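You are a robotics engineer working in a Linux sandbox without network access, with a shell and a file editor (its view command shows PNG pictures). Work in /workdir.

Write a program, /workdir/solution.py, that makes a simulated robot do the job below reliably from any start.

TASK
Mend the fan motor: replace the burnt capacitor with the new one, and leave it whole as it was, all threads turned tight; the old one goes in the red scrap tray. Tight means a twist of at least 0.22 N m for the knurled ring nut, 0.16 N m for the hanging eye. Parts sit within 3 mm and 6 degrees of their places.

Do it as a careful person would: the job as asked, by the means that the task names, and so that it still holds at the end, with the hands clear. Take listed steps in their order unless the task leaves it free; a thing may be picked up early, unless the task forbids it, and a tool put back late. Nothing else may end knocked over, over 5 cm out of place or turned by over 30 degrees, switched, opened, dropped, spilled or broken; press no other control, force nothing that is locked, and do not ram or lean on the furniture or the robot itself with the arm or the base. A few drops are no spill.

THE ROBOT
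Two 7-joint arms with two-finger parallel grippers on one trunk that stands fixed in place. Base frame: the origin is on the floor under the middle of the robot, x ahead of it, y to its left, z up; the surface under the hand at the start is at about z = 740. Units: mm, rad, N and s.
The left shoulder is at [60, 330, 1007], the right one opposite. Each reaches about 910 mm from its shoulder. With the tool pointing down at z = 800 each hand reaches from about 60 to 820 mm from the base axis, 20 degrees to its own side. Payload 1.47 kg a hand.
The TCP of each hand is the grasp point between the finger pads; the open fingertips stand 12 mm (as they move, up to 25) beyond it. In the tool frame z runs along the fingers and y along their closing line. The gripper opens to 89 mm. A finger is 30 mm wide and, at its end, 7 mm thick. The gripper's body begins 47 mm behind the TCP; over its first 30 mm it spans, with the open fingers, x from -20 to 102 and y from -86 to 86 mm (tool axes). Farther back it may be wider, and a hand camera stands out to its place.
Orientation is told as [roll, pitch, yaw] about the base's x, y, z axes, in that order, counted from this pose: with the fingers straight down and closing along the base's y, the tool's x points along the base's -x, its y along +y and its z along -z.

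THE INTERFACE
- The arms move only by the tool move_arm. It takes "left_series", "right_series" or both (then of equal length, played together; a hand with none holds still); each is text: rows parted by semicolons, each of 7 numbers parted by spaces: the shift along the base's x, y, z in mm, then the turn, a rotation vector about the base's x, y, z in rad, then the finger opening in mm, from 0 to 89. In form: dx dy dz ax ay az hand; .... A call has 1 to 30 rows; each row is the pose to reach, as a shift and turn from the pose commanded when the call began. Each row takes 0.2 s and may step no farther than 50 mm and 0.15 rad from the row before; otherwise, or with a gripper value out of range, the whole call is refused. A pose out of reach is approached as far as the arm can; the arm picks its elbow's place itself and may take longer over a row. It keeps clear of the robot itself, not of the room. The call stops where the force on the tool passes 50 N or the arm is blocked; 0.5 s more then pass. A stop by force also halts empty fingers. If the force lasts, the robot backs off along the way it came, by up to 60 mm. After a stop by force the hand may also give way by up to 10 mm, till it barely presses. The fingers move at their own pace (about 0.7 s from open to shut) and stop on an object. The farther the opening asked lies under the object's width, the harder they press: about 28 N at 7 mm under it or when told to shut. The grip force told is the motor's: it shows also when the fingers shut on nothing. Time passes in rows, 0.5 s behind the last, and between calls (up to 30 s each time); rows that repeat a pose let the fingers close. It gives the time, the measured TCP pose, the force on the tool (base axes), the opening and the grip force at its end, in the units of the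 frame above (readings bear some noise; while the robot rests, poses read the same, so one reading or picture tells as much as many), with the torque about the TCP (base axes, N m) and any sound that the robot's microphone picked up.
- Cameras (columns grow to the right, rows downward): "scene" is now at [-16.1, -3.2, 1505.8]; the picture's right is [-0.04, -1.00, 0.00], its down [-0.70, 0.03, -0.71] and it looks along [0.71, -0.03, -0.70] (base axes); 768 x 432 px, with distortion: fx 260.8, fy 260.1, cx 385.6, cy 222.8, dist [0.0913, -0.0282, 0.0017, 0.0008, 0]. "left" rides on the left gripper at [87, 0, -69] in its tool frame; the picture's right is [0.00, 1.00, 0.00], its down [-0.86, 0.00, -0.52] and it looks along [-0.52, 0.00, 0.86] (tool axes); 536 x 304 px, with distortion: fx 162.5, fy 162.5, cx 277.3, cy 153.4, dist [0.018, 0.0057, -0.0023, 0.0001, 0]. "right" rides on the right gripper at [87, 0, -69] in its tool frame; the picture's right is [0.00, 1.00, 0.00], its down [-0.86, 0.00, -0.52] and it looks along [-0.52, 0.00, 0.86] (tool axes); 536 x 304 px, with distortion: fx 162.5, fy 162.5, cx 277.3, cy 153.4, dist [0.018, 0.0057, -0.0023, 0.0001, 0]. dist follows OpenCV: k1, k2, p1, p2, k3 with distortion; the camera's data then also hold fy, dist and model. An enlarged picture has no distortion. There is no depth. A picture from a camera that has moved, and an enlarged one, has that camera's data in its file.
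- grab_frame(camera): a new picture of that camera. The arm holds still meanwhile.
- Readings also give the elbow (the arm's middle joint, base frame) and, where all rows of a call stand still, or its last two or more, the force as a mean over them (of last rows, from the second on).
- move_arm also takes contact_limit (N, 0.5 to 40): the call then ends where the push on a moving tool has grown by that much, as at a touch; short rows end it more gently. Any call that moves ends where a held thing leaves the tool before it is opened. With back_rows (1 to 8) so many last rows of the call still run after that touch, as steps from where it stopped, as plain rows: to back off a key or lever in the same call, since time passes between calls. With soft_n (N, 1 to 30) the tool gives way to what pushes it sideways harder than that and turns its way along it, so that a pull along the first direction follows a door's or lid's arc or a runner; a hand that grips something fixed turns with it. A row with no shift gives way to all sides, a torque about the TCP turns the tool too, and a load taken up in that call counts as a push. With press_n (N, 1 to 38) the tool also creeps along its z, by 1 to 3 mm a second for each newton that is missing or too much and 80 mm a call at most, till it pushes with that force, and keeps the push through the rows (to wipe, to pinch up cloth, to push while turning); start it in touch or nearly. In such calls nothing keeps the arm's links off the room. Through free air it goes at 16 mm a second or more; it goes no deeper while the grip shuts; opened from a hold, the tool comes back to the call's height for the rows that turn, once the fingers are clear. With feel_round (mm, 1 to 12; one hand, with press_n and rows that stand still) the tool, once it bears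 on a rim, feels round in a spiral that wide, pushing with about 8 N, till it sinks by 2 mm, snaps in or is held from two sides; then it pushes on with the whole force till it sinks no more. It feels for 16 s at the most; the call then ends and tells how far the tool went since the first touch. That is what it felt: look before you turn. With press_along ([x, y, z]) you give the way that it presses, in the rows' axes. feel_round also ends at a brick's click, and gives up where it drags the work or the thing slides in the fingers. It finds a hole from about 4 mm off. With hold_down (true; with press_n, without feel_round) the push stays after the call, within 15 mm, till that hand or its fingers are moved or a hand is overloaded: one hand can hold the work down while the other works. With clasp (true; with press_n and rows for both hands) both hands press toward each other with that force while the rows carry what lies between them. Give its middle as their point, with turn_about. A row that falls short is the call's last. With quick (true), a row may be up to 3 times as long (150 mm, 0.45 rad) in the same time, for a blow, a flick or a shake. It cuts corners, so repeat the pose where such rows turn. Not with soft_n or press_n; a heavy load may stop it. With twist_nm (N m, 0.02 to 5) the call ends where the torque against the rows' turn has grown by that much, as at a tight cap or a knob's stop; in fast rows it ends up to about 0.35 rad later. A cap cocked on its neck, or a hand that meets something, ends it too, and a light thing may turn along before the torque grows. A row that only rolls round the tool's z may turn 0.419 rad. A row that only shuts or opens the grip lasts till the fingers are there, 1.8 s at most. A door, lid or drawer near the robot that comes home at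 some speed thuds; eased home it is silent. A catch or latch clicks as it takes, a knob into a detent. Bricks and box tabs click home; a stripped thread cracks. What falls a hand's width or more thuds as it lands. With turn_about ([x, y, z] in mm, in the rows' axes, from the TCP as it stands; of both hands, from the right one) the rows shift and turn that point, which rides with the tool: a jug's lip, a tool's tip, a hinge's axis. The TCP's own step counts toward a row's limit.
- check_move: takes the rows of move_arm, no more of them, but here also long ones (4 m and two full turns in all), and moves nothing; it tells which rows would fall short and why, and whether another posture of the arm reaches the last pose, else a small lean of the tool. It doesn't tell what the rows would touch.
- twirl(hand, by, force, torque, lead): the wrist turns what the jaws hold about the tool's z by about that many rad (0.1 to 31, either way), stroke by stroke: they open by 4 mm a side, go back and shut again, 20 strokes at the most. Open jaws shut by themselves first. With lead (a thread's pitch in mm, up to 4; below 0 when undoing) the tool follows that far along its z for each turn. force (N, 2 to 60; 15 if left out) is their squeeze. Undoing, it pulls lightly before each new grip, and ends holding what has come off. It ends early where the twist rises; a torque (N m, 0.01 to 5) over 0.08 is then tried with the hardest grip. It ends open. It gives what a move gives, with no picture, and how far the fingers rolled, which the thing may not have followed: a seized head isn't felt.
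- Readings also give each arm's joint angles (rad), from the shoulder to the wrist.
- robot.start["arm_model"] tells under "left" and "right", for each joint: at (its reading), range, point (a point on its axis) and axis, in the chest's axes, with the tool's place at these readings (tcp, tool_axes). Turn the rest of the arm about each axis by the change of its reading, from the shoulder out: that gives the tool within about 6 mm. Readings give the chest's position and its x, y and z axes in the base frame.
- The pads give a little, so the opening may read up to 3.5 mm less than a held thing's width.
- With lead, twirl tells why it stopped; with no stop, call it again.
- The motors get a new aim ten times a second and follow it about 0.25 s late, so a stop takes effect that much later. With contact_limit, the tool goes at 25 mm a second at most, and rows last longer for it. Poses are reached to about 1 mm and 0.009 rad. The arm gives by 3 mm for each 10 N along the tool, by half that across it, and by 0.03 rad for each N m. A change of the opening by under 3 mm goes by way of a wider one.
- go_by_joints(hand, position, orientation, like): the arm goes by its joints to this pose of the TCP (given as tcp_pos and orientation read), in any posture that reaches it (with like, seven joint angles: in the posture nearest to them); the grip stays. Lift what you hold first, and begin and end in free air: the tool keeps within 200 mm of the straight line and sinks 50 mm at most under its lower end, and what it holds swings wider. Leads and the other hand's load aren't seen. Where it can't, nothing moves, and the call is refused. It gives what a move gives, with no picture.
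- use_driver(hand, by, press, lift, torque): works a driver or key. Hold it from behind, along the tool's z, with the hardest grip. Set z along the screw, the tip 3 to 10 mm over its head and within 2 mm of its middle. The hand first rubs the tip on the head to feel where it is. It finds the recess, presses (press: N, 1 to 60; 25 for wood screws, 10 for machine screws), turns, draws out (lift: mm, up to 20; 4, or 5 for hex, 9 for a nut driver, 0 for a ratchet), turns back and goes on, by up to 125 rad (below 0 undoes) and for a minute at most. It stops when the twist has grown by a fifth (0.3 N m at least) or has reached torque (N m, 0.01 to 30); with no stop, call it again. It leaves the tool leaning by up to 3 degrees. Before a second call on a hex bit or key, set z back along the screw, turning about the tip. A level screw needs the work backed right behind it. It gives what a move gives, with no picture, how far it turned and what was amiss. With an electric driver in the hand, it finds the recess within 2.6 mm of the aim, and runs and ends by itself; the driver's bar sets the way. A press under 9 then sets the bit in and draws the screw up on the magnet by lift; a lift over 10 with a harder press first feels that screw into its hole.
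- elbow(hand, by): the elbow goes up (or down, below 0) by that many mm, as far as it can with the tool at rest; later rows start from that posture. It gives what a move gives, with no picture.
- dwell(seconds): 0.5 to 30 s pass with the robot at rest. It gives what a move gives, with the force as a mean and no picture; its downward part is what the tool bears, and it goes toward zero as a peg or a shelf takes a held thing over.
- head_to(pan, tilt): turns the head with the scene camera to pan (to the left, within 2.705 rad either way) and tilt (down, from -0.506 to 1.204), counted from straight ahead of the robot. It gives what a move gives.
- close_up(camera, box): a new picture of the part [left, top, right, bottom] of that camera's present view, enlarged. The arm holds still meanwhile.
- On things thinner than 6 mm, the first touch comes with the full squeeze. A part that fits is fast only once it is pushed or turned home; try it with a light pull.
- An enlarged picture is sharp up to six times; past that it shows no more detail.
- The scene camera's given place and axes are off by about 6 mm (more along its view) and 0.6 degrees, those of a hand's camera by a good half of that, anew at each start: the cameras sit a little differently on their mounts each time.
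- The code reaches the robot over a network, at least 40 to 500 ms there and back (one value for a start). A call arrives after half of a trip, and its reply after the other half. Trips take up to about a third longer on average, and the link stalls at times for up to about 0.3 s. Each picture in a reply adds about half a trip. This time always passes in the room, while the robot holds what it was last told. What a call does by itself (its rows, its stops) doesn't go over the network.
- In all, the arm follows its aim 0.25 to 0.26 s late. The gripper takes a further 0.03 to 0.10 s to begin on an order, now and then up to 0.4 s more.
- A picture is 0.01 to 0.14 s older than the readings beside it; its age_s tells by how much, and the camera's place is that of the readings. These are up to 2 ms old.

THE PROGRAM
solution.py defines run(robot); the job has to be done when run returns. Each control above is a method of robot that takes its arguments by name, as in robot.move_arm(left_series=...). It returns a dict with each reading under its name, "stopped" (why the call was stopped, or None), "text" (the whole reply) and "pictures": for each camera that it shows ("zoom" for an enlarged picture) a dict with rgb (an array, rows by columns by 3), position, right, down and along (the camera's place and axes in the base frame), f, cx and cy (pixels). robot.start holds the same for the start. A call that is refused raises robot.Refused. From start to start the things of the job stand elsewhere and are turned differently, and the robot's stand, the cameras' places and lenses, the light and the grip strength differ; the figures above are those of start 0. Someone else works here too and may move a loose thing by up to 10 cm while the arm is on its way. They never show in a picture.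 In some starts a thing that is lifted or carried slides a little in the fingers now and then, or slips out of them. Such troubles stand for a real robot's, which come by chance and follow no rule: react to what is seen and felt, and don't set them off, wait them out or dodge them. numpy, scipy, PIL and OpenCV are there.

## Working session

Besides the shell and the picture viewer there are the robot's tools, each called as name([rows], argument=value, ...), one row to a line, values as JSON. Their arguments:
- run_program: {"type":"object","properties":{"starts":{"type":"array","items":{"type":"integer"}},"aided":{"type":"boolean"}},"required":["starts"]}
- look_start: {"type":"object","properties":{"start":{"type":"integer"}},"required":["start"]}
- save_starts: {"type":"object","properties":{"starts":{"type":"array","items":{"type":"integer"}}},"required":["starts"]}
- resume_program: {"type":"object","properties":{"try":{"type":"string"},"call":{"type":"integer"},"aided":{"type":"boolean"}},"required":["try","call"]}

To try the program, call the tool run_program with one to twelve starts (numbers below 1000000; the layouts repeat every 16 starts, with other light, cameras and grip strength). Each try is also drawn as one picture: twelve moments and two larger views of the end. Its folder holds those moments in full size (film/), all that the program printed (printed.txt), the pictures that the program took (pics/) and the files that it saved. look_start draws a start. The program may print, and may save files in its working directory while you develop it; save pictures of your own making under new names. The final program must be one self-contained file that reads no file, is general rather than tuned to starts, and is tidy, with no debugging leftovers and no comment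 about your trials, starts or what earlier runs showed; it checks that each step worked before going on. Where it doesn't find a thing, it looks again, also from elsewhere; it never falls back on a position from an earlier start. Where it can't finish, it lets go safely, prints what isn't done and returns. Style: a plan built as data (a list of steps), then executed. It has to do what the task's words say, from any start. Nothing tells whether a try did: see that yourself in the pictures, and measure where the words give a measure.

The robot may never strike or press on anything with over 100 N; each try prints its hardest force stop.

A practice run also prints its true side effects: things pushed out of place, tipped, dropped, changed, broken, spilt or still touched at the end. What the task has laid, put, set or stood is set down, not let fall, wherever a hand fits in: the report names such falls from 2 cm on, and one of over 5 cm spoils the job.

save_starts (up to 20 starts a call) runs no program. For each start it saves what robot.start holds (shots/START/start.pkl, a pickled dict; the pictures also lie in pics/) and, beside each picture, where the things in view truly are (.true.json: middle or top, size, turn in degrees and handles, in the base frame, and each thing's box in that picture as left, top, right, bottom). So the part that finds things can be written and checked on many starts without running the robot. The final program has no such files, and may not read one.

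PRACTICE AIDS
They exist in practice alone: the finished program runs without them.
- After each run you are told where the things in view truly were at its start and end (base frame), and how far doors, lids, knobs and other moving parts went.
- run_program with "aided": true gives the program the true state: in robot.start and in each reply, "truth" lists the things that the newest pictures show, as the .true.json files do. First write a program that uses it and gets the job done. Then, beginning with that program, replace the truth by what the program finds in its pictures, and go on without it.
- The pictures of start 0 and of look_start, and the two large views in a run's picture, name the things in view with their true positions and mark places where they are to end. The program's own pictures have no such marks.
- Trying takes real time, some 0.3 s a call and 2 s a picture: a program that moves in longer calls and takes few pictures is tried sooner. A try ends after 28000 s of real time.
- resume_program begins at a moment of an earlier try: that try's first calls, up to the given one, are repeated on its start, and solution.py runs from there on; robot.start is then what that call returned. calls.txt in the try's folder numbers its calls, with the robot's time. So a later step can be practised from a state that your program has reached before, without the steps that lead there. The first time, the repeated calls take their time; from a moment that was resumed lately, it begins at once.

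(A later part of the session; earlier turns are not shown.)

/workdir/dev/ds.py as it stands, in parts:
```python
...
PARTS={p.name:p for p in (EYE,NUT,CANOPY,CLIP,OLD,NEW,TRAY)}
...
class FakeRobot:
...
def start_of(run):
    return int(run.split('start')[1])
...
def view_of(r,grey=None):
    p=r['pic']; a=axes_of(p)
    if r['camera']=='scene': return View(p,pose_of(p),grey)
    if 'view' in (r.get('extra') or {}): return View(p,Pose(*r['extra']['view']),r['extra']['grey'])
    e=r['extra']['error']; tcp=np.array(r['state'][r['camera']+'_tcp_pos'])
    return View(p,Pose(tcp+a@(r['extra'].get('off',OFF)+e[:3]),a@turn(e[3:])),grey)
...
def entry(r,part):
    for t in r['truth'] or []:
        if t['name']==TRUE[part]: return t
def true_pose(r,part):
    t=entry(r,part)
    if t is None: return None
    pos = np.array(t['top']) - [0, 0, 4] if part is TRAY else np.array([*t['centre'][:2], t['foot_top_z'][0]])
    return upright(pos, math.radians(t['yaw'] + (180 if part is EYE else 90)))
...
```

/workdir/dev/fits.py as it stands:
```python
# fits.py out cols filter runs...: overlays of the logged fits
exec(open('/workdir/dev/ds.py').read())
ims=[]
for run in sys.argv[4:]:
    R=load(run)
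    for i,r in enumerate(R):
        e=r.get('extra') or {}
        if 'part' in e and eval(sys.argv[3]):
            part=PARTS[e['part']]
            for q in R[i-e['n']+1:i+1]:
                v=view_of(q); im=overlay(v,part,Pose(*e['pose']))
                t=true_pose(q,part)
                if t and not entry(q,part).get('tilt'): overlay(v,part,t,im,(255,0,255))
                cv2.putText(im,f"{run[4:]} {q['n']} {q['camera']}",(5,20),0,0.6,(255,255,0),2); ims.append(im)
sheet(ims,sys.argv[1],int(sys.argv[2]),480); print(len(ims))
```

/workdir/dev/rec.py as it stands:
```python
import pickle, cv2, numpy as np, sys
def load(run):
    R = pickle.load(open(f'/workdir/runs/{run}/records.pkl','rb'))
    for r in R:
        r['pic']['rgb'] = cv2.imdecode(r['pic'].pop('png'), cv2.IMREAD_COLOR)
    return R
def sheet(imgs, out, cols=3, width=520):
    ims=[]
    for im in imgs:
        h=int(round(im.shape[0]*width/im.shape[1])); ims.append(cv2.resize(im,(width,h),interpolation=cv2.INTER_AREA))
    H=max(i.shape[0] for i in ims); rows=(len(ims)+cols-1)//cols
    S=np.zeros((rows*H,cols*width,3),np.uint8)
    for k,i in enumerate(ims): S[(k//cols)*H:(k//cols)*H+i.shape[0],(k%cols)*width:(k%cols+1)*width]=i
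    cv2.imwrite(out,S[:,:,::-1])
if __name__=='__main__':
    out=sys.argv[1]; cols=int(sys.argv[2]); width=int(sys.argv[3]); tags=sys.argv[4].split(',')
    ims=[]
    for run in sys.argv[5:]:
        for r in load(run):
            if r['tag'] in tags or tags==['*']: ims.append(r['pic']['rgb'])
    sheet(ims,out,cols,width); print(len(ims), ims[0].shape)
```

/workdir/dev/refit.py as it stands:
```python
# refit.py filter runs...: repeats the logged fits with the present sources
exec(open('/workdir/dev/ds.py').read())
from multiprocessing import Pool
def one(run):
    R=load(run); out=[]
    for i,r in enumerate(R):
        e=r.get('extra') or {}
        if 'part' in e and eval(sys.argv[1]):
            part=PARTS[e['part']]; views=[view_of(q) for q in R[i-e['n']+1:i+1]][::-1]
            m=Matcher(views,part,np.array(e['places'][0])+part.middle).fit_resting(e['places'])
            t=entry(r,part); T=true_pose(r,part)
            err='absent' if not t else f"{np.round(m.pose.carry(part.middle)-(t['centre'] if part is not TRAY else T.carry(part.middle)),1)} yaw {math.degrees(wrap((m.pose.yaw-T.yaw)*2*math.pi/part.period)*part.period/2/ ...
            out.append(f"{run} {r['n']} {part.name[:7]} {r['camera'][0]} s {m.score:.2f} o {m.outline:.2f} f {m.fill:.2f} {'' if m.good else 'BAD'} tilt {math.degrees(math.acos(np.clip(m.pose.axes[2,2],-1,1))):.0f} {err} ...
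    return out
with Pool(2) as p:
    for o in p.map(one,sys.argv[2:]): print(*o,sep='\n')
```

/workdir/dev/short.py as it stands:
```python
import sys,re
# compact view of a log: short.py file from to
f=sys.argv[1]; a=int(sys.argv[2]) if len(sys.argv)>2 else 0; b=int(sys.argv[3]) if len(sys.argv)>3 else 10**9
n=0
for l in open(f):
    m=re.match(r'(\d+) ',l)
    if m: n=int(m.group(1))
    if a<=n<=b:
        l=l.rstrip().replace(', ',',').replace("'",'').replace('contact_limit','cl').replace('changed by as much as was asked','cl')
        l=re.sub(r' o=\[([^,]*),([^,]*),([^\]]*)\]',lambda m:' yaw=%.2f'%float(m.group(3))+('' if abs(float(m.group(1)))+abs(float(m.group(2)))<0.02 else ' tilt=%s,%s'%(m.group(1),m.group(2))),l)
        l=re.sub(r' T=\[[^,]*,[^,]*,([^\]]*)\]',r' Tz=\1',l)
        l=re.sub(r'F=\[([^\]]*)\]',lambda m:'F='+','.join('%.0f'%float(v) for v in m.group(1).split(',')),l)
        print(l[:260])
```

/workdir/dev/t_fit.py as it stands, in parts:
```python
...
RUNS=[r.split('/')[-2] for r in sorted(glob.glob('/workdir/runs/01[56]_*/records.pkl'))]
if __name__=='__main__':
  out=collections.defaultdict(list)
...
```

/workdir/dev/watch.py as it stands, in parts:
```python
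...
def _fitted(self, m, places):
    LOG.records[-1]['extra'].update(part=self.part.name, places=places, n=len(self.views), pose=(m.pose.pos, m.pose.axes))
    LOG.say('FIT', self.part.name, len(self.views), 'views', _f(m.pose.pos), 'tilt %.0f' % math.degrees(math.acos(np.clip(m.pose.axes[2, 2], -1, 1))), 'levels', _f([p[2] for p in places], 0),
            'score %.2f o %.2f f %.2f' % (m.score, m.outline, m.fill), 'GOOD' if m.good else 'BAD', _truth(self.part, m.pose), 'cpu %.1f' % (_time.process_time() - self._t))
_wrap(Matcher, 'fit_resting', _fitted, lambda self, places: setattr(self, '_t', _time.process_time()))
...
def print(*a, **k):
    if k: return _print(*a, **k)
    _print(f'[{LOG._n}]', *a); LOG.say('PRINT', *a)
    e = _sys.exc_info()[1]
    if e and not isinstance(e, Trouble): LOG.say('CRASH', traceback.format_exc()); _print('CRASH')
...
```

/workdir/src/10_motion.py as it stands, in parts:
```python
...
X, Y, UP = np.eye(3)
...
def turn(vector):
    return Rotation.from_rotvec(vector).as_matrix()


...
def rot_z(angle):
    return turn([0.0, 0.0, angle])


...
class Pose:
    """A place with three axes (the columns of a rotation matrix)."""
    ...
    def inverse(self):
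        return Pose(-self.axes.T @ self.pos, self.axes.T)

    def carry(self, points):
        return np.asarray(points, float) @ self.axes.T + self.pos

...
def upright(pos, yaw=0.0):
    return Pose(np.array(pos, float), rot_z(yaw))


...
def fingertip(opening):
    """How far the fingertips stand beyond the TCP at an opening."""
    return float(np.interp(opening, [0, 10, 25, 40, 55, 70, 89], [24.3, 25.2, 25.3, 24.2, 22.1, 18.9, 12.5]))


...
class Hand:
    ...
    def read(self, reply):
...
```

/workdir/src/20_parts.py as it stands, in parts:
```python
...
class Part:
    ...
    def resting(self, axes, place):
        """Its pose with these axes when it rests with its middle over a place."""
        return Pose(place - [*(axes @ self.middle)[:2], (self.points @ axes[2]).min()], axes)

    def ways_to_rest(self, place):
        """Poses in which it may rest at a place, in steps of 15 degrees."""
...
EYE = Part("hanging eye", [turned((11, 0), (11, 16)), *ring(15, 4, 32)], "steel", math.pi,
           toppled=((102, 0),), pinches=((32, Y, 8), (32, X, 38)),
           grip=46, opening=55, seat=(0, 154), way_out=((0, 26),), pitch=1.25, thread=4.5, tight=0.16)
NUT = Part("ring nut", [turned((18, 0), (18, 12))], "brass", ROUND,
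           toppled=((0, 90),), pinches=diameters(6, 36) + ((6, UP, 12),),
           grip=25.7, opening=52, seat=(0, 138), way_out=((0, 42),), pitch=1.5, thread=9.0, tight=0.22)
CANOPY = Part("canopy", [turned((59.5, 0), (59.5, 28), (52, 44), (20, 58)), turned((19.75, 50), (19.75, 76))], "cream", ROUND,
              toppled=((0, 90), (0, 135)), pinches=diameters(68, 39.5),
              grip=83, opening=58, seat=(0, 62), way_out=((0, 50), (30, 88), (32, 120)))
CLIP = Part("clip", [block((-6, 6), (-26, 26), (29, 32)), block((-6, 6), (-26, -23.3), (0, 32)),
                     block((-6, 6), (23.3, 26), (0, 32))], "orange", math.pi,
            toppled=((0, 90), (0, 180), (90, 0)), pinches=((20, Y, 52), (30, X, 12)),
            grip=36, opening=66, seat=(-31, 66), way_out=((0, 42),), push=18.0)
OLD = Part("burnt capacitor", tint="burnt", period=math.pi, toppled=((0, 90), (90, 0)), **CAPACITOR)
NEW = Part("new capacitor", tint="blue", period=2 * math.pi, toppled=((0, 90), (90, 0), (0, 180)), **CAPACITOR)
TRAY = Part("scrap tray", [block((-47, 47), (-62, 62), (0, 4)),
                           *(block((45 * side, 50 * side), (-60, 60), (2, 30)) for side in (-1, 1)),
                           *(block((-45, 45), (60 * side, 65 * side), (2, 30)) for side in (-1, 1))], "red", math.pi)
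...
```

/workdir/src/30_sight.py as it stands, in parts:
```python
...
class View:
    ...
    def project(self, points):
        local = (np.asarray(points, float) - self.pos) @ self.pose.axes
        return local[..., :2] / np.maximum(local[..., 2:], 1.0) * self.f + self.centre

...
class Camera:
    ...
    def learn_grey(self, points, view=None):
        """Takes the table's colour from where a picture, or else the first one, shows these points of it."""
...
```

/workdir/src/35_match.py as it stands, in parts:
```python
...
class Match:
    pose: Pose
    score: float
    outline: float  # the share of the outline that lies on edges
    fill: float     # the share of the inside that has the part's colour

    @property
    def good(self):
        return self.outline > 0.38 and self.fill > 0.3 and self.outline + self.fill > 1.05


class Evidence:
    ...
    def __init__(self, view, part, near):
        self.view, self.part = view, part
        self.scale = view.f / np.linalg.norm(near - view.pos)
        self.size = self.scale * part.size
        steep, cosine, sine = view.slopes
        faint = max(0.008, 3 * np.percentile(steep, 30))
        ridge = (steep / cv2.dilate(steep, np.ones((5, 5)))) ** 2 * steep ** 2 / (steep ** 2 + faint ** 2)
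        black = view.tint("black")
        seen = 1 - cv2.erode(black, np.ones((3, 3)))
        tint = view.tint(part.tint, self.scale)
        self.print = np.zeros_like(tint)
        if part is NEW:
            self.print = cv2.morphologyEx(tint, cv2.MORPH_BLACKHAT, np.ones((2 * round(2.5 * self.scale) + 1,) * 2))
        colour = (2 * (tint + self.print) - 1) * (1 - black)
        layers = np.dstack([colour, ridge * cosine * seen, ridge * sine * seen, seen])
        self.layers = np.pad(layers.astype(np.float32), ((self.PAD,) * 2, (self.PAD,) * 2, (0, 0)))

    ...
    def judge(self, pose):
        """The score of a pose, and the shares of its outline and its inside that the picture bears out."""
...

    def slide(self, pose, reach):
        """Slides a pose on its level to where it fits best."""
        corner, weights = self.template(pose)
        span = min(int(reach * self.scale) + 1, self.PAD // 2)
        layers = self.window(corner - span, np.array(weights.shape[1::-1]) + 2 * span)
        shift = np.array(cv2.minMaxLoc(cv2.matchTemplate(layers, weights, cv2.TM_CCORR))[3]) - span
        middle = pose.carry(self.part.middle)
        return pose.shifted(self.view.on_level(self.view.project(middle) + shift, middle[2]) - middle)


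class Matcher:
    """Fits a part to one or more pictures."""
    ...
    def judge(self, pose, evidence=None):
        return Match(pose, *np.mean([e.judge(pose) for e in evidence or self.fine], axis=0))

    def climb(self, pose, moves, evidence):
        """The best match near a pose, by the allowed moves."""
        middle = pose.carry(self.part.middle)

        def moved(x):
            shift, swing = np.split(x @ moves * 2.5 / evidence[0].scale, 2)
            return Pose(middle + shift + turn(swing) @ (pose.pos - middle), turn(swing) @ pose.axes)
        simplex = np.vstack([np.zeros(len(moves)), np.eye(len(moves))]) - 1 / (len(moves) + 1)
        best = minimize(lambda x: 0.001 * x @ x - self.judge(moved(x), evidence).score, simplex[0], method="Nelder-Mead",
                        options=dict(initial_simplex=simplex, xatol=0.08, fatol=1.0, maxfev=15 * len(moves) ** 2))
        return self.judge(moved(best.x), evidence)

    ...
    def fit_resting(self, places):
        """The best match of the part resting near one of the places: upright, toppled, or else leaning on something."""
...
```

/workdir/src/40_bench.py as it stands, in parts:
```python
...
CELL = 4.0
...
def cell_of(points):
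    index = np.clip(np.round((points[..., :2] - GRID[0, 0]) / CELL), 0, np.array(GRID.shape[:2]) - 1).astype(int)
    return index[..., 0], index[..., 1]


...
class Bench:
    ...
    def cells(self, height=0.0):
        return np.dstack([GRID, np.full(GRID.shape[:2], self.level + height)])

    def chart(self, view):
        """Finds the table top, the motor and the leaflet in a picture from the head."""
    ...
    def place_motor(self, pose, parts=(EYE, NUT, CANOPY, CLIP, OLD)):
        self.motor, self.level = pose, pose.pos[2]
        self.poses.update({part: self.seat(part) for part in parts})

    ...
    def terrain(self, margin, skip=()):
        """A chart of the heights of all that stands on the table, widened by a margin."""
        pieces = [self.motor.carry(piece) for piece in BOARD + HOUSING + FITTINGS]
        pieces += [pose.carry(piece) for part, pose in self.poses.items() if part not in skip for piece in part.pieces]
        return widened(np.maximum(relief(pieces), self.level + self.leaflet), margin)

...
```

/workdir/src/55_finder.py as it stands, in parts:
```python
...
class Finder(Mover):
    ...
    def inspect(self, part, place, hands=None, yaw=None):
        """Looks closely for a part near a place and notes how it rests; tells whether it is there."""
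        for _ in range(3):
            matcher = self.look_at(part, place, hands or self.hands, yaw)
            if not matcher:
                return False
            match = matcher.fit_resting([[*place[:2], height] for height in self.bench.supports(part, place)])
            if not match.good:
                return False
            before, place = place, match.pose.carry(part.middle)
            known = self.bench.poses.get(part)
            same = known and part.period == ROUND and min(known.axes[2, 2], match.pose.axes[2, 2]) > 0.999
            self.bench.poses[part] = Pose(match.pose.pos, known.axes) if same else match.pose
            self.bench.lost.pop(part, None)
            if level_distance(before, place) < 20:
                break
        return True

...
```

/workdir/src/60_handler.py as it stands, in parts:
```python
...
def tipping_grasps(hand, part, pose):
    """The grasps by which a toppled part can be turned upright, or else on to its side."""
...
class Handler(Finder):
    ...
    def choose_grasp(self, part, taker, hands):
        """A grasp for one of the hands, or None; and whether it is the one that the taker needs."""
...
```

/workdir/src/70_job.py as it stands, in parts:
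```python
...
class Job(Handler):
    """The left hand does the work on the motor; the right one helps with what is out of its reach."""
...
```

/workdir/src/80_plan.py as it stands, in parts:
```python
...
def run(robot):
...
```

View /tmp/a.png

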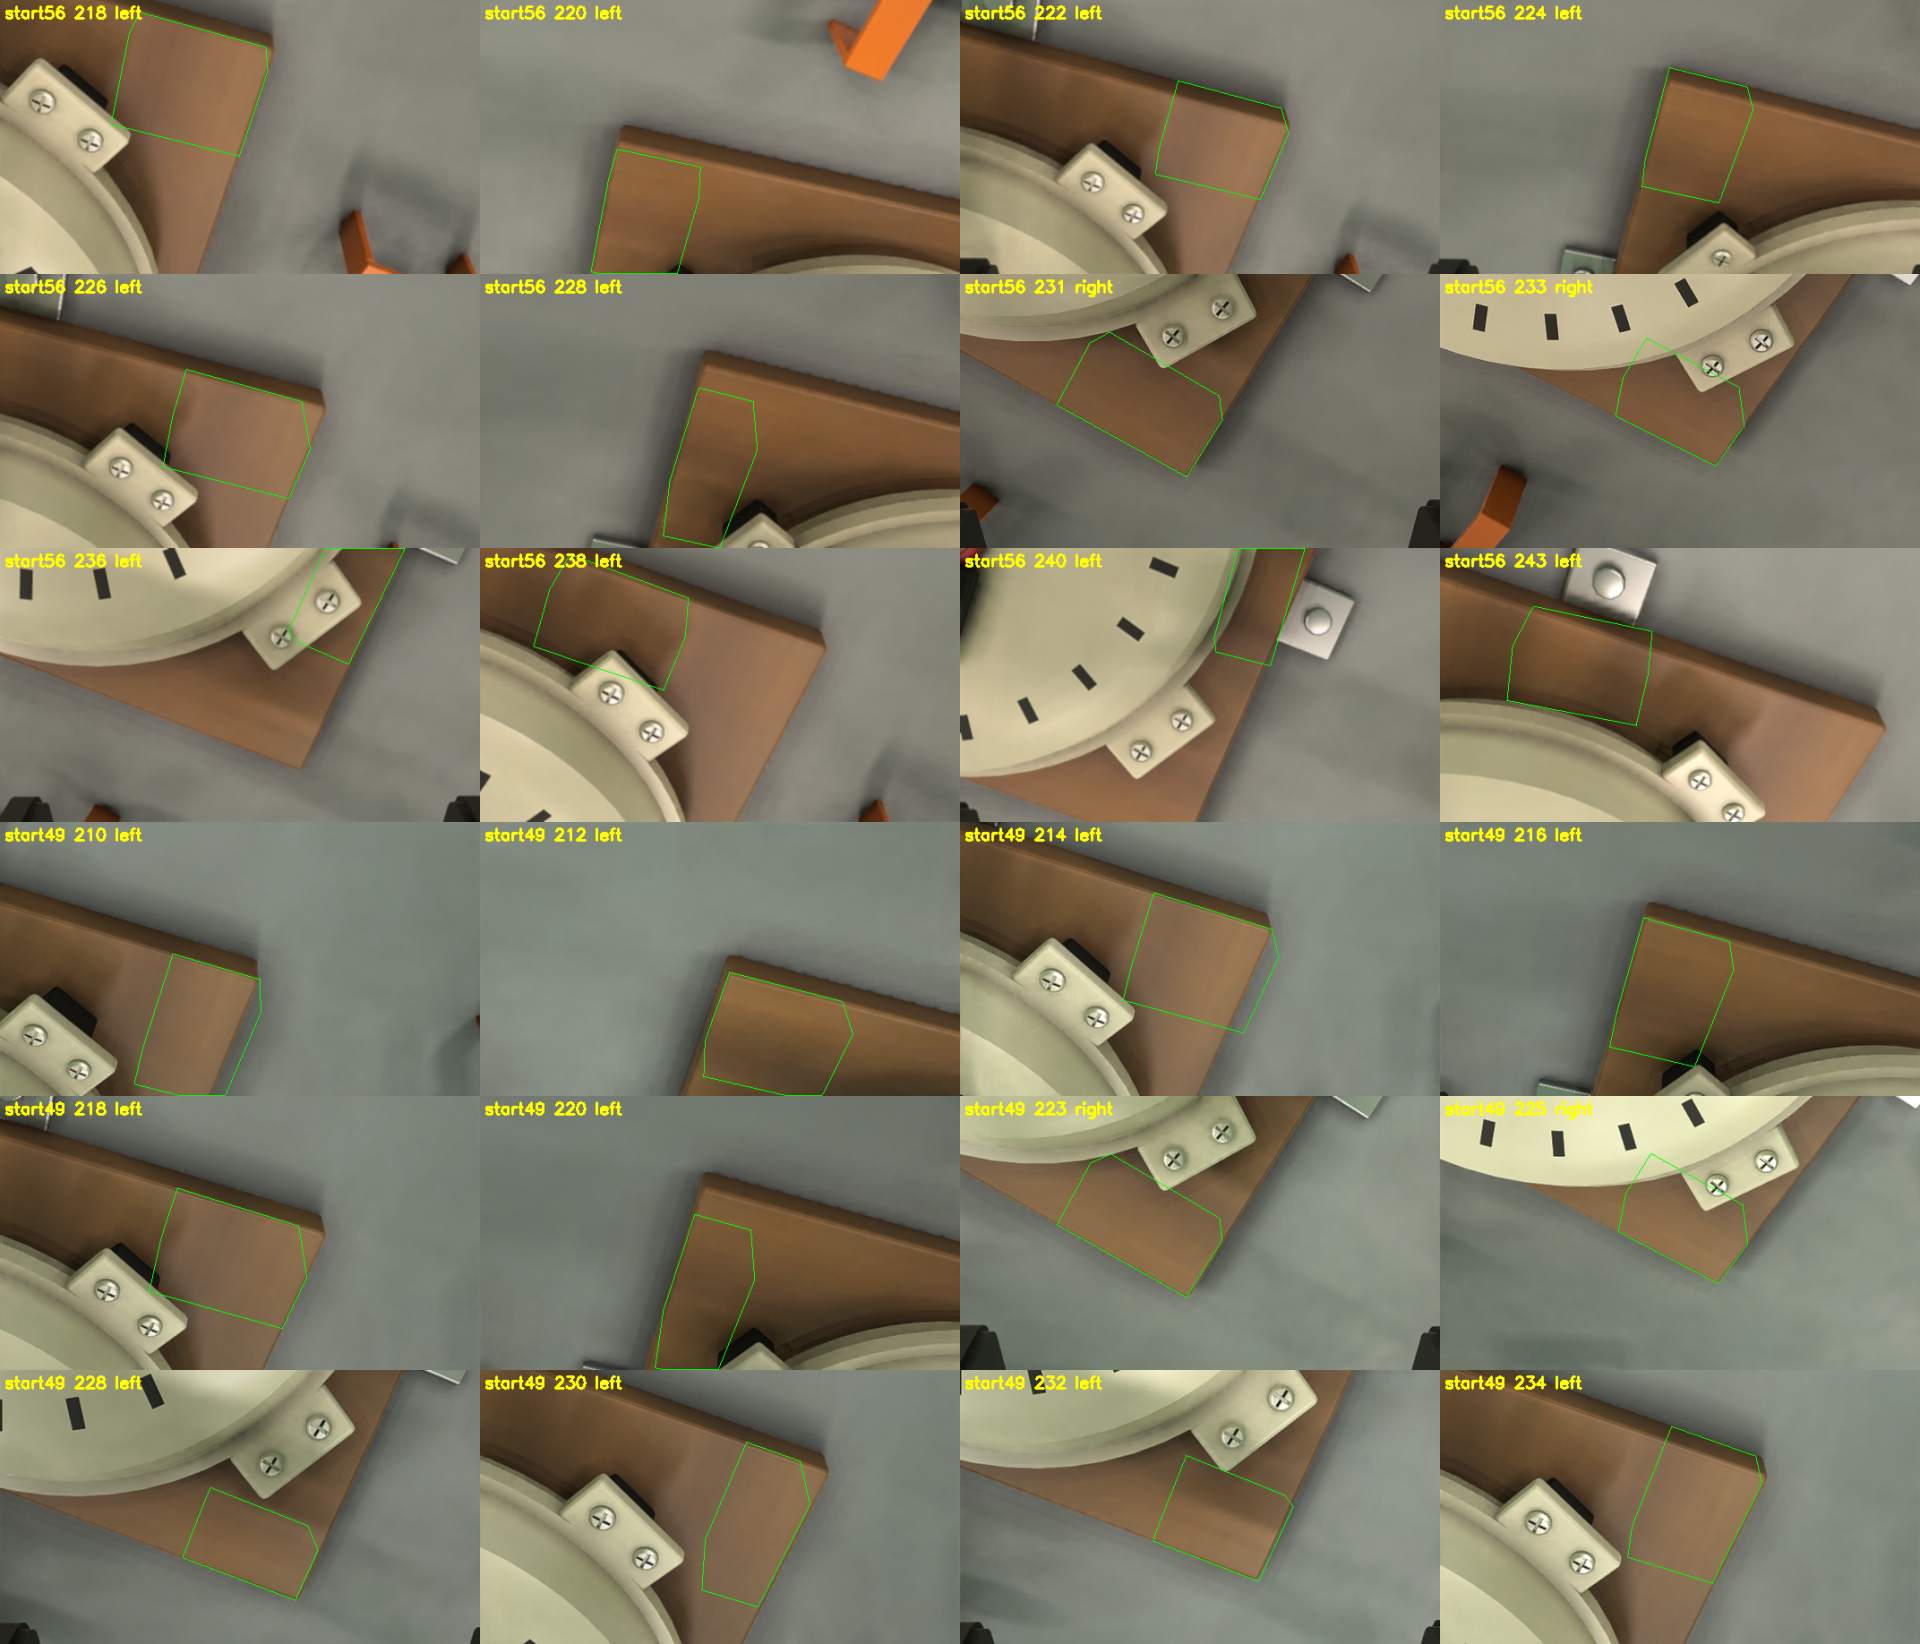

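```bash
cd /workdir && for f in runs/0{19,22,23}*/log.txt; do python3 dev/short.py $f | grep -B3 -A4 'held thing left' | grep -v close_up | cut -c1-150 | sed "s|^|${f:5:11} |" | grep 'held thing\|FIT\|TOP\|SET\|PICK'; done; OMP_NUM_THREADS=1 python3 dev/fits.py /tmp/a.png 4 "e['part']=='ring nut' and r['n']>400" 023_start52 023_start48
```

```text
022_start32    # SET burnt capacitor [468.0,104.0,740.4] yaw 0.52
022_start32 214 t=370.1 l [6: -200 -44.2 -152 -0.0005 0.002 0.526 0] p=[470.4,107.1,799.9] yaw=0.52 F=1,0,0 Tz=0.0 op=0.0 j7=-1.90 STOP row 6 the held thing left 
022_start33 246 t=417.1 l [10: -0 -0 -24 0 0 0 8]{cl: 4.0} p=[569.0,150.6,859.1] yaw=0.01 F=-1,0,0 Tz=0.02 op=8.9 j7=-2.44 STOP row 8 cl; the c
022_start33 248 t=420.6 l [2: 0 0 20 0 0 0 8] p=[569.7,150.8,861.8] yaw=0.00 F=-1,-0,-0 Tz=-0.02 op=8.1 j7=-2.44 STOP row 2 the held thing left the tool; the comm
022_start33    # TOP new capacitor -1.3 snapped True
022_start39    # SET ring nut [644.0,392.0,740.2] yaw -2.58
022_start39 147 t=310.1 l [1: 0 0 8 0 0 0 0] p=[600.0,199.5,946.5] yaw=-0.74 F=0,-0,-0 Tz=0.0 op=0.0 j7=2.58 STOP row 1 the held thing left the tool; the commande
022_start39 150 t=319.0 l [30: -0 -0 -84 0 0 0 22]{cl: 4.0} p=[600.2,200.2,924.3] yaw=-0.74 F=-1,-1,0 Tz=-0.03 op=22.1 j7=2.57 STOP row 26 cl; the
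022_start39 471 t=1029.4 l [19: 161 -53.4 165 0.0072 -0 2.6 0] p=[521.5,225.3,928.3] yaw=-2.83 F=-0,0,-0 Tz=0.03 op=0.3 j7=0.52 STOP row 16 the held thing left th
022_start44 274 t=522.9 l [16: 97 53.1 82.5 -0.0031 0.0044 -2.11 0] p=[596.7,110.5,880.7] yaw=1.56 F=0,0,0 Tz=0.0 op=0.1 j7=-0.88 STOP row 16 the held thing left 
022_start47 405 t=850.7 l [10: -0 -0 -24 0 0 0 8]{cl: 4.0} p=[618.9,149.1,862.8] yaw=-0.00 F=-0,0,0 Tz=-0.03 op=8.5 j7=-2.21 STOP row 9 cl; the c
022_start47 407 t=853.8 l [2: 0 0 20 0 0 0 8] p=[618.7,148.7,866.8] yaw=-0.00 F=0,-1,0 Tz=0.01 op=7.2 j7=-2.22 STOP row 2 the held thing left the tool; the comman
022_start47    # TOP clip -1.7 snapped True
12
```

View /tmp/a.png

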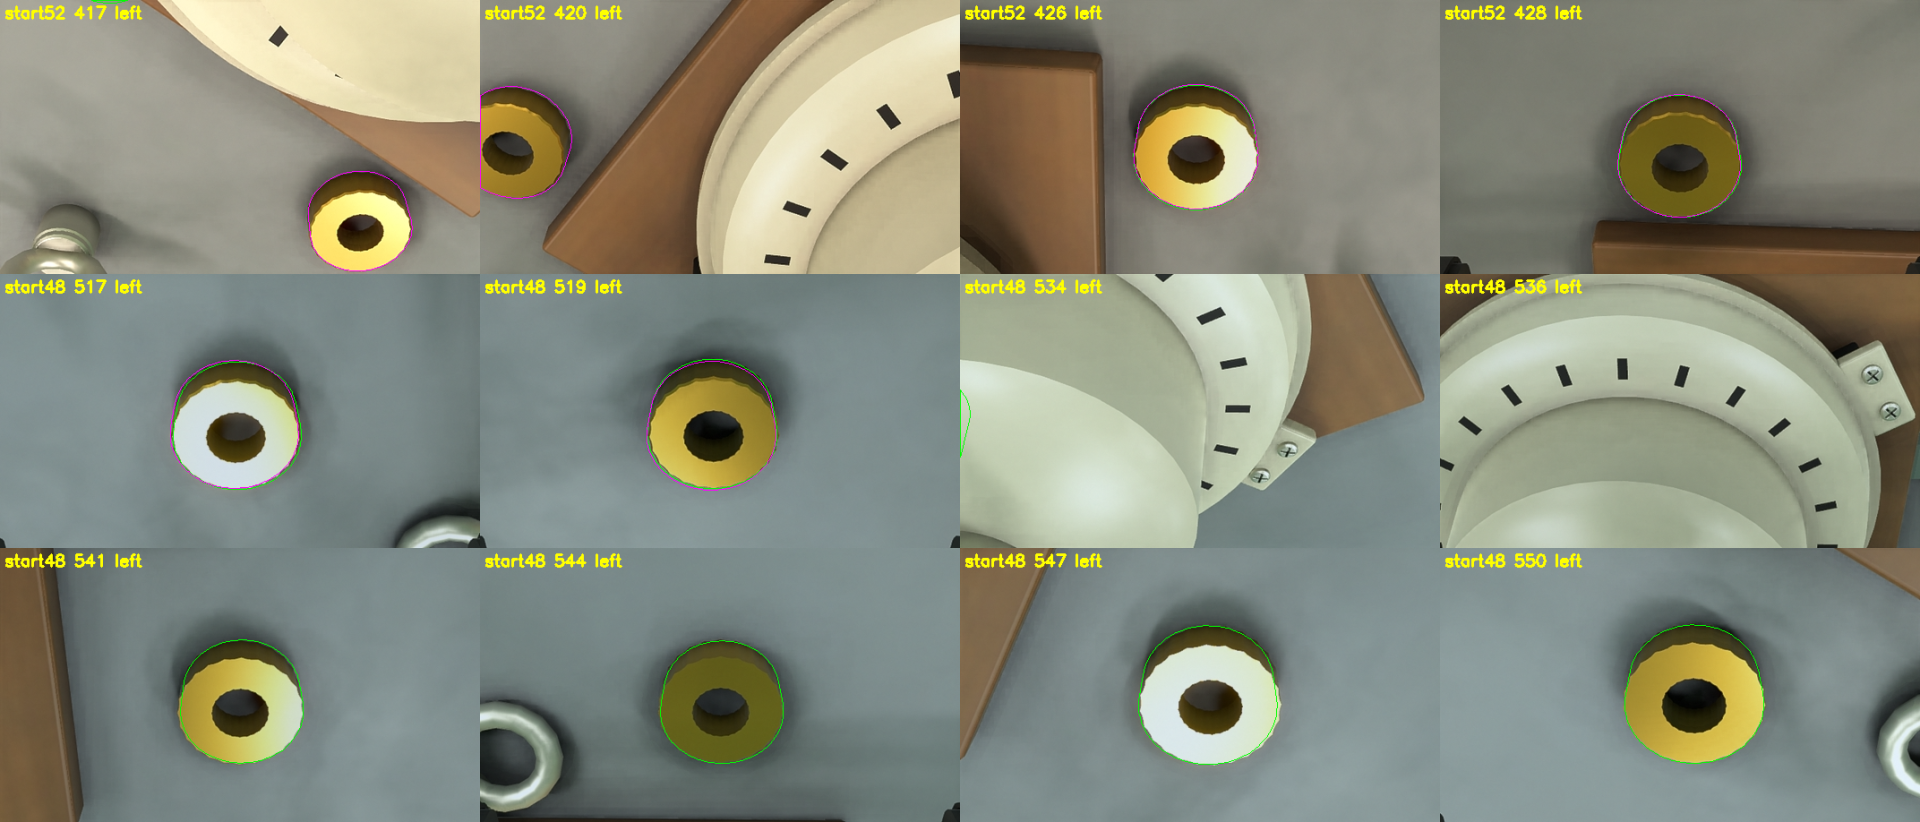

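```bash
cd /workdir && cat > dev/t_halo.py <<'EOF'
exec(open('/workdir/dev/ds.py').read())
from multiprocessing import Pool
def halo(ev,pose):
    m=np.zeros(ev.view.rgb.shape[:2],np.uint8)
    for piece in ev.part.pieces: cv2.fillConvexPoly(m,cv2.convexHull(np.int32(ev.view.project(pose.carry(piece)))),1)
    d=cv2.distanceTransform(1-m,cv2.DIST_L2,5)/ev.scale
    sel=(d>2)&(d<7)
    P=ev.PAD
    return (1+ev.layers[P:-P,P:-P,0][sel].mean())/2 if sel.any() else 1
def one(run):
    R=load(run); out=[]
    for i,r in enumerate(R):
        e=r.get('extra') or {}
        if 'part' in e:
            part=PARTS[e['part']]; views=[view_of(q) for q in R[i-e['n']+1:i+1]][::-1]
            M=Matcher(views,part,np.array(e['places'][0])+part.middle); pose=Pose(*e['pose']); m=M.judge(pose)
            t=entry(r,part); T=true_pose(r,part)
            ok=bool(t) and np.linalg.norm((pose.carry(part.middle)-(t['centre'] if part is not TRAY else T.carry(part.middle)))[:2])<12
            out.append((part.name,ok,m.outline,m.fill,np.mean([halo(ev,pose) for ev in M.fine]),len(views),run[4:],r['n']))
    return out
import os
runs=[os.path.basename(r) for r in sorted(glob.glob('/workdir/runs/02[23]_*'))]
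with Pool(2) as p: out=sum(p.map(one,runs),[])
pickle.dump(out,open('/tmp/halo.pkl','wb'))
for name in sorted({o[0] for o in out}):
    T=np.array([o[2:5] for o in out if o[0]==name and o[1]])
    print(name,len(T),'o',np.percentile(T[:,0],[0,5,50]).round(2),'f',np.percentile(T[:,1],[0,5,50]).round(2),'halo',np.percentile(T[:,2],[50,95,100]).round(2),'o+f-h',np.percentile(T@[1,1,-1],[0,5,50]).round(2))
    for o in out:
        if o[0]==name and not o[1] and o[2]+o[3]>0.8: print('    false',np.round(o[2:5],2),round(o[2]+o[3]-o[4],2),o[5:])
EOF
OMP_NUM_THREADS=1 python3 dev/t_halo.py
```

```text
burnt capacitor 39 o [0.5  0.53 0.65] f [0.53 0.67 0.82] halo [0.01 0.1  0.19] o+f-h [0.91 1.19 1.47]
    false [0.48 0.77 0.56] 0.69 (2, 'start49', 212)
    false [0.45 0.78 0.48] 0.74 (2, 'start49', 216)
    false [0.4  0.87 0.5 ] 0.77 (2, 'start49', 220)
    false [0.53 0.82 0.28] 1.07 (1, 'start49', 223)
    false [0.42 0.69 0.17] 0.95 (1, 'start49', 225)
    false [0.45 0.8  0.49] 0.76 (2, 'start49', 230)
    false [0.33 0.77 0.35] 0.74 (2, 'start49', 234)
    false [0.53 0.76 0.5 ] 0.79 (2, 'start56', 220)
    false [0.52 0.79 0.39] 0.92 (2, 'start56', 224)
    false [0.38 0.81 0.49] 0.7 (2, 'start56', 228)
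    false [0.49 0.9  0.33] 1.07 (1, 'start56', 231)
    false [0.41 0.77 0.19] 0.98 (1, 'start56', 233)
    false [0.45 0.71 0.4 ] 0.77 (2, 'start56', 238)
    false [0.29 0.85 0.41] 0.73 (2, 'start56', 243)
canopy 30 o [0.4  0.62 0.7 ] f [0.74 0.91 0.97] halo [0.02 0.08 0.17] o+f-h [1.1  1.5  1.63]
    false [0.22 0.81 0.67] 0.37 (2, 'start48', 474)
    false [0.31 0.82 0.7 ] 0.43 (2, 'start48', 480)
    false [0.27 0.8  0.55] 0.52 (2, 'start56', 407)
    false [0.34 0.83 0.71] 0.46 (2, 'start56', 413)
clip 512 o [0.66 0.73 0.76] f [0.73 0.83 0.86] halo [0.   0.01 0.09] o+f-h [1.47 1.57 1.62]
hanging eye 32 o [0.56 0.57 0.69] f [0.71 0.72 0.75] halo [0.41 0.54 0.54] o+f-h [0.75 0.91 1.02]
    false [0.34 0.53 0.36] 0.52 (2, 'start56', 622)
new capacitor 51 o [0.48 0.52 0.61] f [0.66 0.78 0.94] halo [0.01 0.03 0.05] o+f-h [1.19 1.35 1.53]
    false [0.93 0.9  0.18] 1.65 (2, 'start48', 324)
    false [0.94 0.9  0.17] 1.68 (2, 'start48', 328)
ring nut 26 o [0.57 0.64 0.8 ] f [0.44 0.52 0.81] halo [0.   0.01 0.03] o+f-h [1.   1.18 1.56]
scrap tray 38 o [0.49 0.54 0.68] f [0.56 0.59 0.87] halo [0.03 0.12 0.3 ] o+f-h [0.98 1.05 1.52]
```

```bash
cd /workdir && cp -r src dev/src_v2 && python3 - <<'EOF'
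import re
p='src/35_match.py'; s=open(p).read()
s=s.replace('''    fill: float     # the share of the inside that has the part's colour

    @property
    def good(self):
        return self.outline > 0.38 and self.fill > 0.3 and self.outline + self.fill > 1.05
''','''    fill: float     # the share of the inside that has the part's colour
''')
s=s.replace('''        tint = view.tint(part.tint, self.scale)
        self.print = np.zeros_like(tint)
        if part is NEW:
            self.print = cv2.morphologyEx(tint, cv2.MORPH_BLACKHAT, np.ones((2 * round(2.5 * self.scale) + 1,) * 2))
        colour = (2 * (tint + self.print) - 1) * (1 - black)
''','''        self.tint = tint = view.tint(part.tint, self.scale)
        self.print = np.zeros_like(tint)
        if part is NEW:
            self.print = cv2.morphologyEx(tint, cv2.MORPH_BLACKHAT, np.ones((2 * round(2.5 * self.scale) + 1,) * 2))
        if part is NUT:  # its glare tells nothing either way
            tint = np.maximum(tint, view.tint("white") / 2)
        colour = (2 * (tint + self.print) - 1) * (1 - black)
''')
s=s.replace('''    def slide(self, pose, reach):''','''    def blending(self, pose):
        """The share of the picture close round a pose that has the part's colour too."""
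        outside = np.ones(self.tint.shape, np.uint8)
        cv2.fillConvexPoly(outside, cv2.convexHull(np.int32(self.view.project(pose.carry(self.part.points)))), 0)
        away = cv2.distanceTransform(outside, cv2.DIST_L2, 5) / self.scale
        surroundings = self.tint[(away > 2) & (away < 7)]
        return np.mean(surroundings > 0.65) if surroundings.size else 1.0

    def slide(self, pose, reach):''')
s=s.replace('''    def climb(self, pose, moves, evidence):''','''    def convinces(self, match):
        blending = np.mean([evidence.blending(match.pose) for evidence in self.fine])
        return match.outline > max(0.38, blending + 0.2) and match.fill > 0.3 and match.outline + match.fill > 1.05

    def climb(self, pose, moves, evidence):''')
open(p,'w').write(s)
p='src/55_finder.py'; s=open(p).read()
s=s.replace("if not match.good:","if not matcher.convinces(match):")
open(p,'w').write(s)
for p in ('dev/watch.py','dev/refit.py'):
    s=open(p).read()
    s=s.replace("'GOOD' if m.good else 'BAD'","'GOOD' if self.convinces(m) else 'BAD'")
    s=s.replace("m=Matcher(views,part,np.array(e['places'][0])+part.middle).fit_resting(e['places'])","M=Matcher(views,part,np.array(e['places'][0])+part.middle); m=M.fit_resting(e['places'])").replace("'' if m.good else 'BAD'","'' if M.convinces(m) else 'BAD'")
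    open(p,'w').write(s)
s=open('dev/t_halo.py').read()
s=s.replace("np.mean([halo(ev,pose) for ev in M.fine])","np.mean([ev.blending(pose) for ev in M.fine])").replace("run[4:],r['n']))","run[4:],r['n'],M.convinces(m)))")
s=s.replace("        if o[0]==name and not o[1] and o[2]+o[3]>0.8:","        if o[0]==name and o[1] and not o[-1]: print('    REJECTED',np.round(o[2:5],2),o[5:])\n        if o[0]==name and not o[1] and o[-1]:")
open('dev/t_halo.py','w').write(s)
EOF
OMP_NUM_THREADS=1 python3 dev/t_halo.py
cat > dev/t_mc.py <<'EOF'
# how often a part that rests near the motor can be grasped
exec(open('/workdir/dev/ds.py').read())
from multiprocessing import Pool
def setup(run):
    R=load(run); k=start_of(run)
    job=Job(FakeRobot(k)); b=job.bench
    r=[r for r in R if r['tag']=='survey'][-1]
    v=view_of(r); v.grey=np.full(3,128.,np.float32)
    job.head.learn_grey(b.cells()[40:175:4, 90:290:4].reshape(-1, 3), v)
    b.chart(v); b.poses[TRAY]=true_pose(r,TRAY)
    c=entry(r,CANOPY)['centre']; b.place_motor(upright([c[0],c[1],740]))
    return job
def one(args):
    run,name=args; part=PARTS[name]; job=setup(run); b=job.bench; rng=np.random.default_rng(1)
    order=[EYE,NUT,CANOPY,CLIP,OLD]
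    for p in order[:order.index(part)+1 if part in order else 5]: b.poses.pop(p)
    T=b.terrain(0); res=[]
    while len(res)<N:
        a=rng.uniform(0.5*np.pi,1.5*np.pi); d=rng.uniform(100,200); place=b.motor.pos+d*np.array([np.cos(a),np.sin(a),0])
        ways=part.ways_to_rest(place); ups=[w for w in ways if w.axes[2,2]>0.99]; others=[w for w in ways if w.axes[2,2]<=0.99]
        pool=ups if rng.random()<(0.9 if part in (NUT,CANOPY) else 0.1 if part is EYE else 0.35) else others
        pose=pool[rng.integers(len(pool))]; pose=part.resting(rot_z(rng.uniform(0,6.28))@pose.axes,place)
        if (T[cell_of(pose.carry(part.points))]>741).any(): continue
        b.poses[part]=pose
        g,needed=job.choose_grasp(part,job.left,job.hands)
        gap=cv2.distanceTransform(np.uint8(T<741),cv2.DIST_L2,5)[cell_of(pose.carry(part.points))].min()*CELL
        res.append((g is not None,gap,pose.axes[2,2]))
    return name,np.array(res)
N=int(sys.argv[1]); names=sys.argv[2].split(',') if len(sys.argv)>2 else [p.name for p in (EYE,NUT,CANOPY,CLIP,NEW)]
if __name__=='__main__':
    with Pool(2) as p: out=p.map(one,[(run,n) for n in names for run in ('023_start52','023_start48')])
    for n in names:
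        r=np.vstack([o[1] for o in out if o[0]==n]); bad=r[r[:,0]==0]
        print(n,'no grasp %d of %d'%(len(bad),len(r)),'gaps',sorted(bad[:,1].round().astype(int).tolist()),'upright',int((bad[:,2]>0.99).sum()))
EOF
time OMP_NUM_THREADS=1 python3 dev/t_mc.py 40
```

```text
burnt capacitor 39 o [0.5  0.53 0.65] f [0.53 0.67 0.82] halo [0.   0.   0.09] o+f-h [1.02 1.2  1.49]
    false [0.53 0.82 0.28] 1.06 (1, 'start49', 223, np.True_)
    false [0.42 0.69 0.17] 0.94 (1, 'start49', 225, np.True_)
    false [0.41 0.77 0.18] 0.99 (1, 'start56', 233, np.True_)
canopy 30 o [0.4  0.62 0.7 ] f [0.74 0.91 0.97] halo [0.01 0.03 0.05] o+f-h [1.12 1.52 1.65]
clip 512 o [0.66 0.73 0.76] f [0.73 0.83 0.86] halo [0.   0.   0.01] o+f-h [1.48 1.58 1.63]
hanging eye 32 o [0.56 0.57 0.69] f [0.71 0.72 0.75] halo [0.13 0.31 0.34] o+f-h [0.97 1.17 1.29]
new capacitor 51 o [0.48 0.52 0.61] f [0.66 0.78 0.94] halo [0. 0. 0.] o+f-h [1.2  1.37 1.55]
    false [0.93 0.9  0.03] 1.8 (2, 'start48', 324, np.True_)
    false [0.94 0.9  0.02] 1.83 (2, 'start48', 328, np.True_)
ring nut 26 o [0.57 0.64 0.8 ] f [0.6  0.62 0.82] halo [0. 0. 0.] o+f-h [1.17 1.31 1.58]
scrap tray 38 o [0.49 0.54 0.68] f [0.56 0.59 0.87] halo [0.   0.06 0.18] o+f-h [1.03 1.12 1.54]
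hanging eye no grasp 8 of 80 gaps [8, 8, 11, 11, 12, 12, 16, 16] upright 0
ring nut no grasp 0 of 80 gaps [] upright 0
canopy no grasp 0 of 80 gaps [] upright 0
clip no grasp 1 of 80 gaps [8] upright 0
new capacitor no grasp 0 of 80 gaps [] upright 0
real	0m16.486s
user	0m28.310s
sys	0m0.708s
```

```bash
cd /workdir && sed -i 's/surroundings > 0.65/surroundings > 0.75/; s/blending + 0.2)/blending + 0.15)/' src/35_match.py && OMP_NUM_THREADS=1 python3 dev/t_halo.py | cut -c1-140 | grep -v "^clip\|^ring\|^new\|^canopy" && python3 - <<'EOF'
p='/workdir/src/20_parts.py'; s=open(p).read()
s=s.replace("pinches=((32, Y, 8), (32, X, 38)),","pinches=((32, Y, 8), (32, X, 38), (25.5, UP, 51), (8, X, 22)),")
open(p,'w').write(s)
EOF
OMP_NUM_THREADS=1 python3 dev/t_mc.py 100 'hanging eye'
cat > /tmp/t.py <<'EOF'
exec(open('/workdir/dev/ds.py').read())
job=Job(FakeRobot(4)); h=job.left
def cover(g,part,pinch):
    p=g.tool.inverse().carry(pinch); return round(fingertip(g.width)-p[2],1), round(15-abs(p[0]),1)
for part,ang in ((NUT,(0,180)),(NUT,(0,90)),(EYE,(102,0)),(CLIP,(0,90)),(CLIP,(0,180)),(CLIP,(90,0)),(NEW,(0,90)),(NEW,(90,0)),(NEW,(0,180)),(CANOPY,(0,90)),(CANOPY,(0,135))):
    pose=part.resting(turn(np.radians([*ang,0])),np.array([450,300,740.]))
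    out=set()
    for g in tipping_grasps(h,part,pose):
        hgt=[p[0] for p in part.pinches if p[2]==g.width][0]
        out.add((g.width,round(g.tipping,2),*map(float,cover(g,part,hgt*UP))))
    print(part.name,ang,out)
EOF
python3 /tmp/t.py
```

```text
burnt capacitor 39 o [0.5  0.53 0.65] f [0.53 0.67 0.82] halo [0.   0.   0.04] o+f-h [1.06 1.2  1.49]
    false [0.53 0.82 0.28] 1.07 (1, 'start49', 223, np.True_)
    false [0.42 0.69 0.17] 0.94 (1, 'start49', 225, np.True_)
    false [0.52 0.79 0.35] 0.96 (2, 'start56', 224, np.True_)
    false [0.49 0.9  0.29] 1.1 (1, 'start56', 231, np.True_)
    false [0.41 0.77 0.18] 0.99 (1, 'start56', 233, np.True_)
hanging eye 32 o [0.56 0.57 0.69] f [0.71 0.72 0.75] halo [0.09 0.26 0.27] o+f-h [1.02 1.22 1.33]
    false [0.93 0.9  0.03] 1.8 (2, 'start48', 324, np.True_)
    false [0.94 0.9  0.02] 1.83 (2, 'start48', 328, np.True_)
scrap tray 38 o [0.49 0.54 0.68] f [0.56 0.59 0.87] halo [0.   0.05 0.17] o+f-h [1.04 1.13 1.54]
hanging eye no grasp 0 of 200 gaps [] upright 0
ring nut (0, 180) {(36, 1.57, -1.0, 10.0)}
ring nut (0, 90) {(36, 1.57, 2.0, 4.0)}
hanging eye (102, 0) {(38, 1.7, 4.0, 4.0), (22, 1.7, -2.0, 9.0)}
clip (0, 90) {(52, 1.57, 0.0, 8.0)}
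clip (0, 180) {(52, 1.57, -3.0, 7.0), (12, 1.57, -2.0, 4.0)}
clip (90, 0) {(12, 1.57, 6.0, 15.0)}
new capacitor (0, 90) {(38, 1.57, 0.0, 14.0)}
new capacitor (90, 0) {(18, 1.57, 6.0, 13.0)}
new capacitor (0, 180) {(18, 1.57, 4.0, 13.0), (38, 1.57, -1.0, 9.0)}
canopy (0, 90) {(39.5, 1.57, 6.0, 15.0)}
canopy (0, 135) {(39.5, 1.7, 6.0, 15.0)}
```

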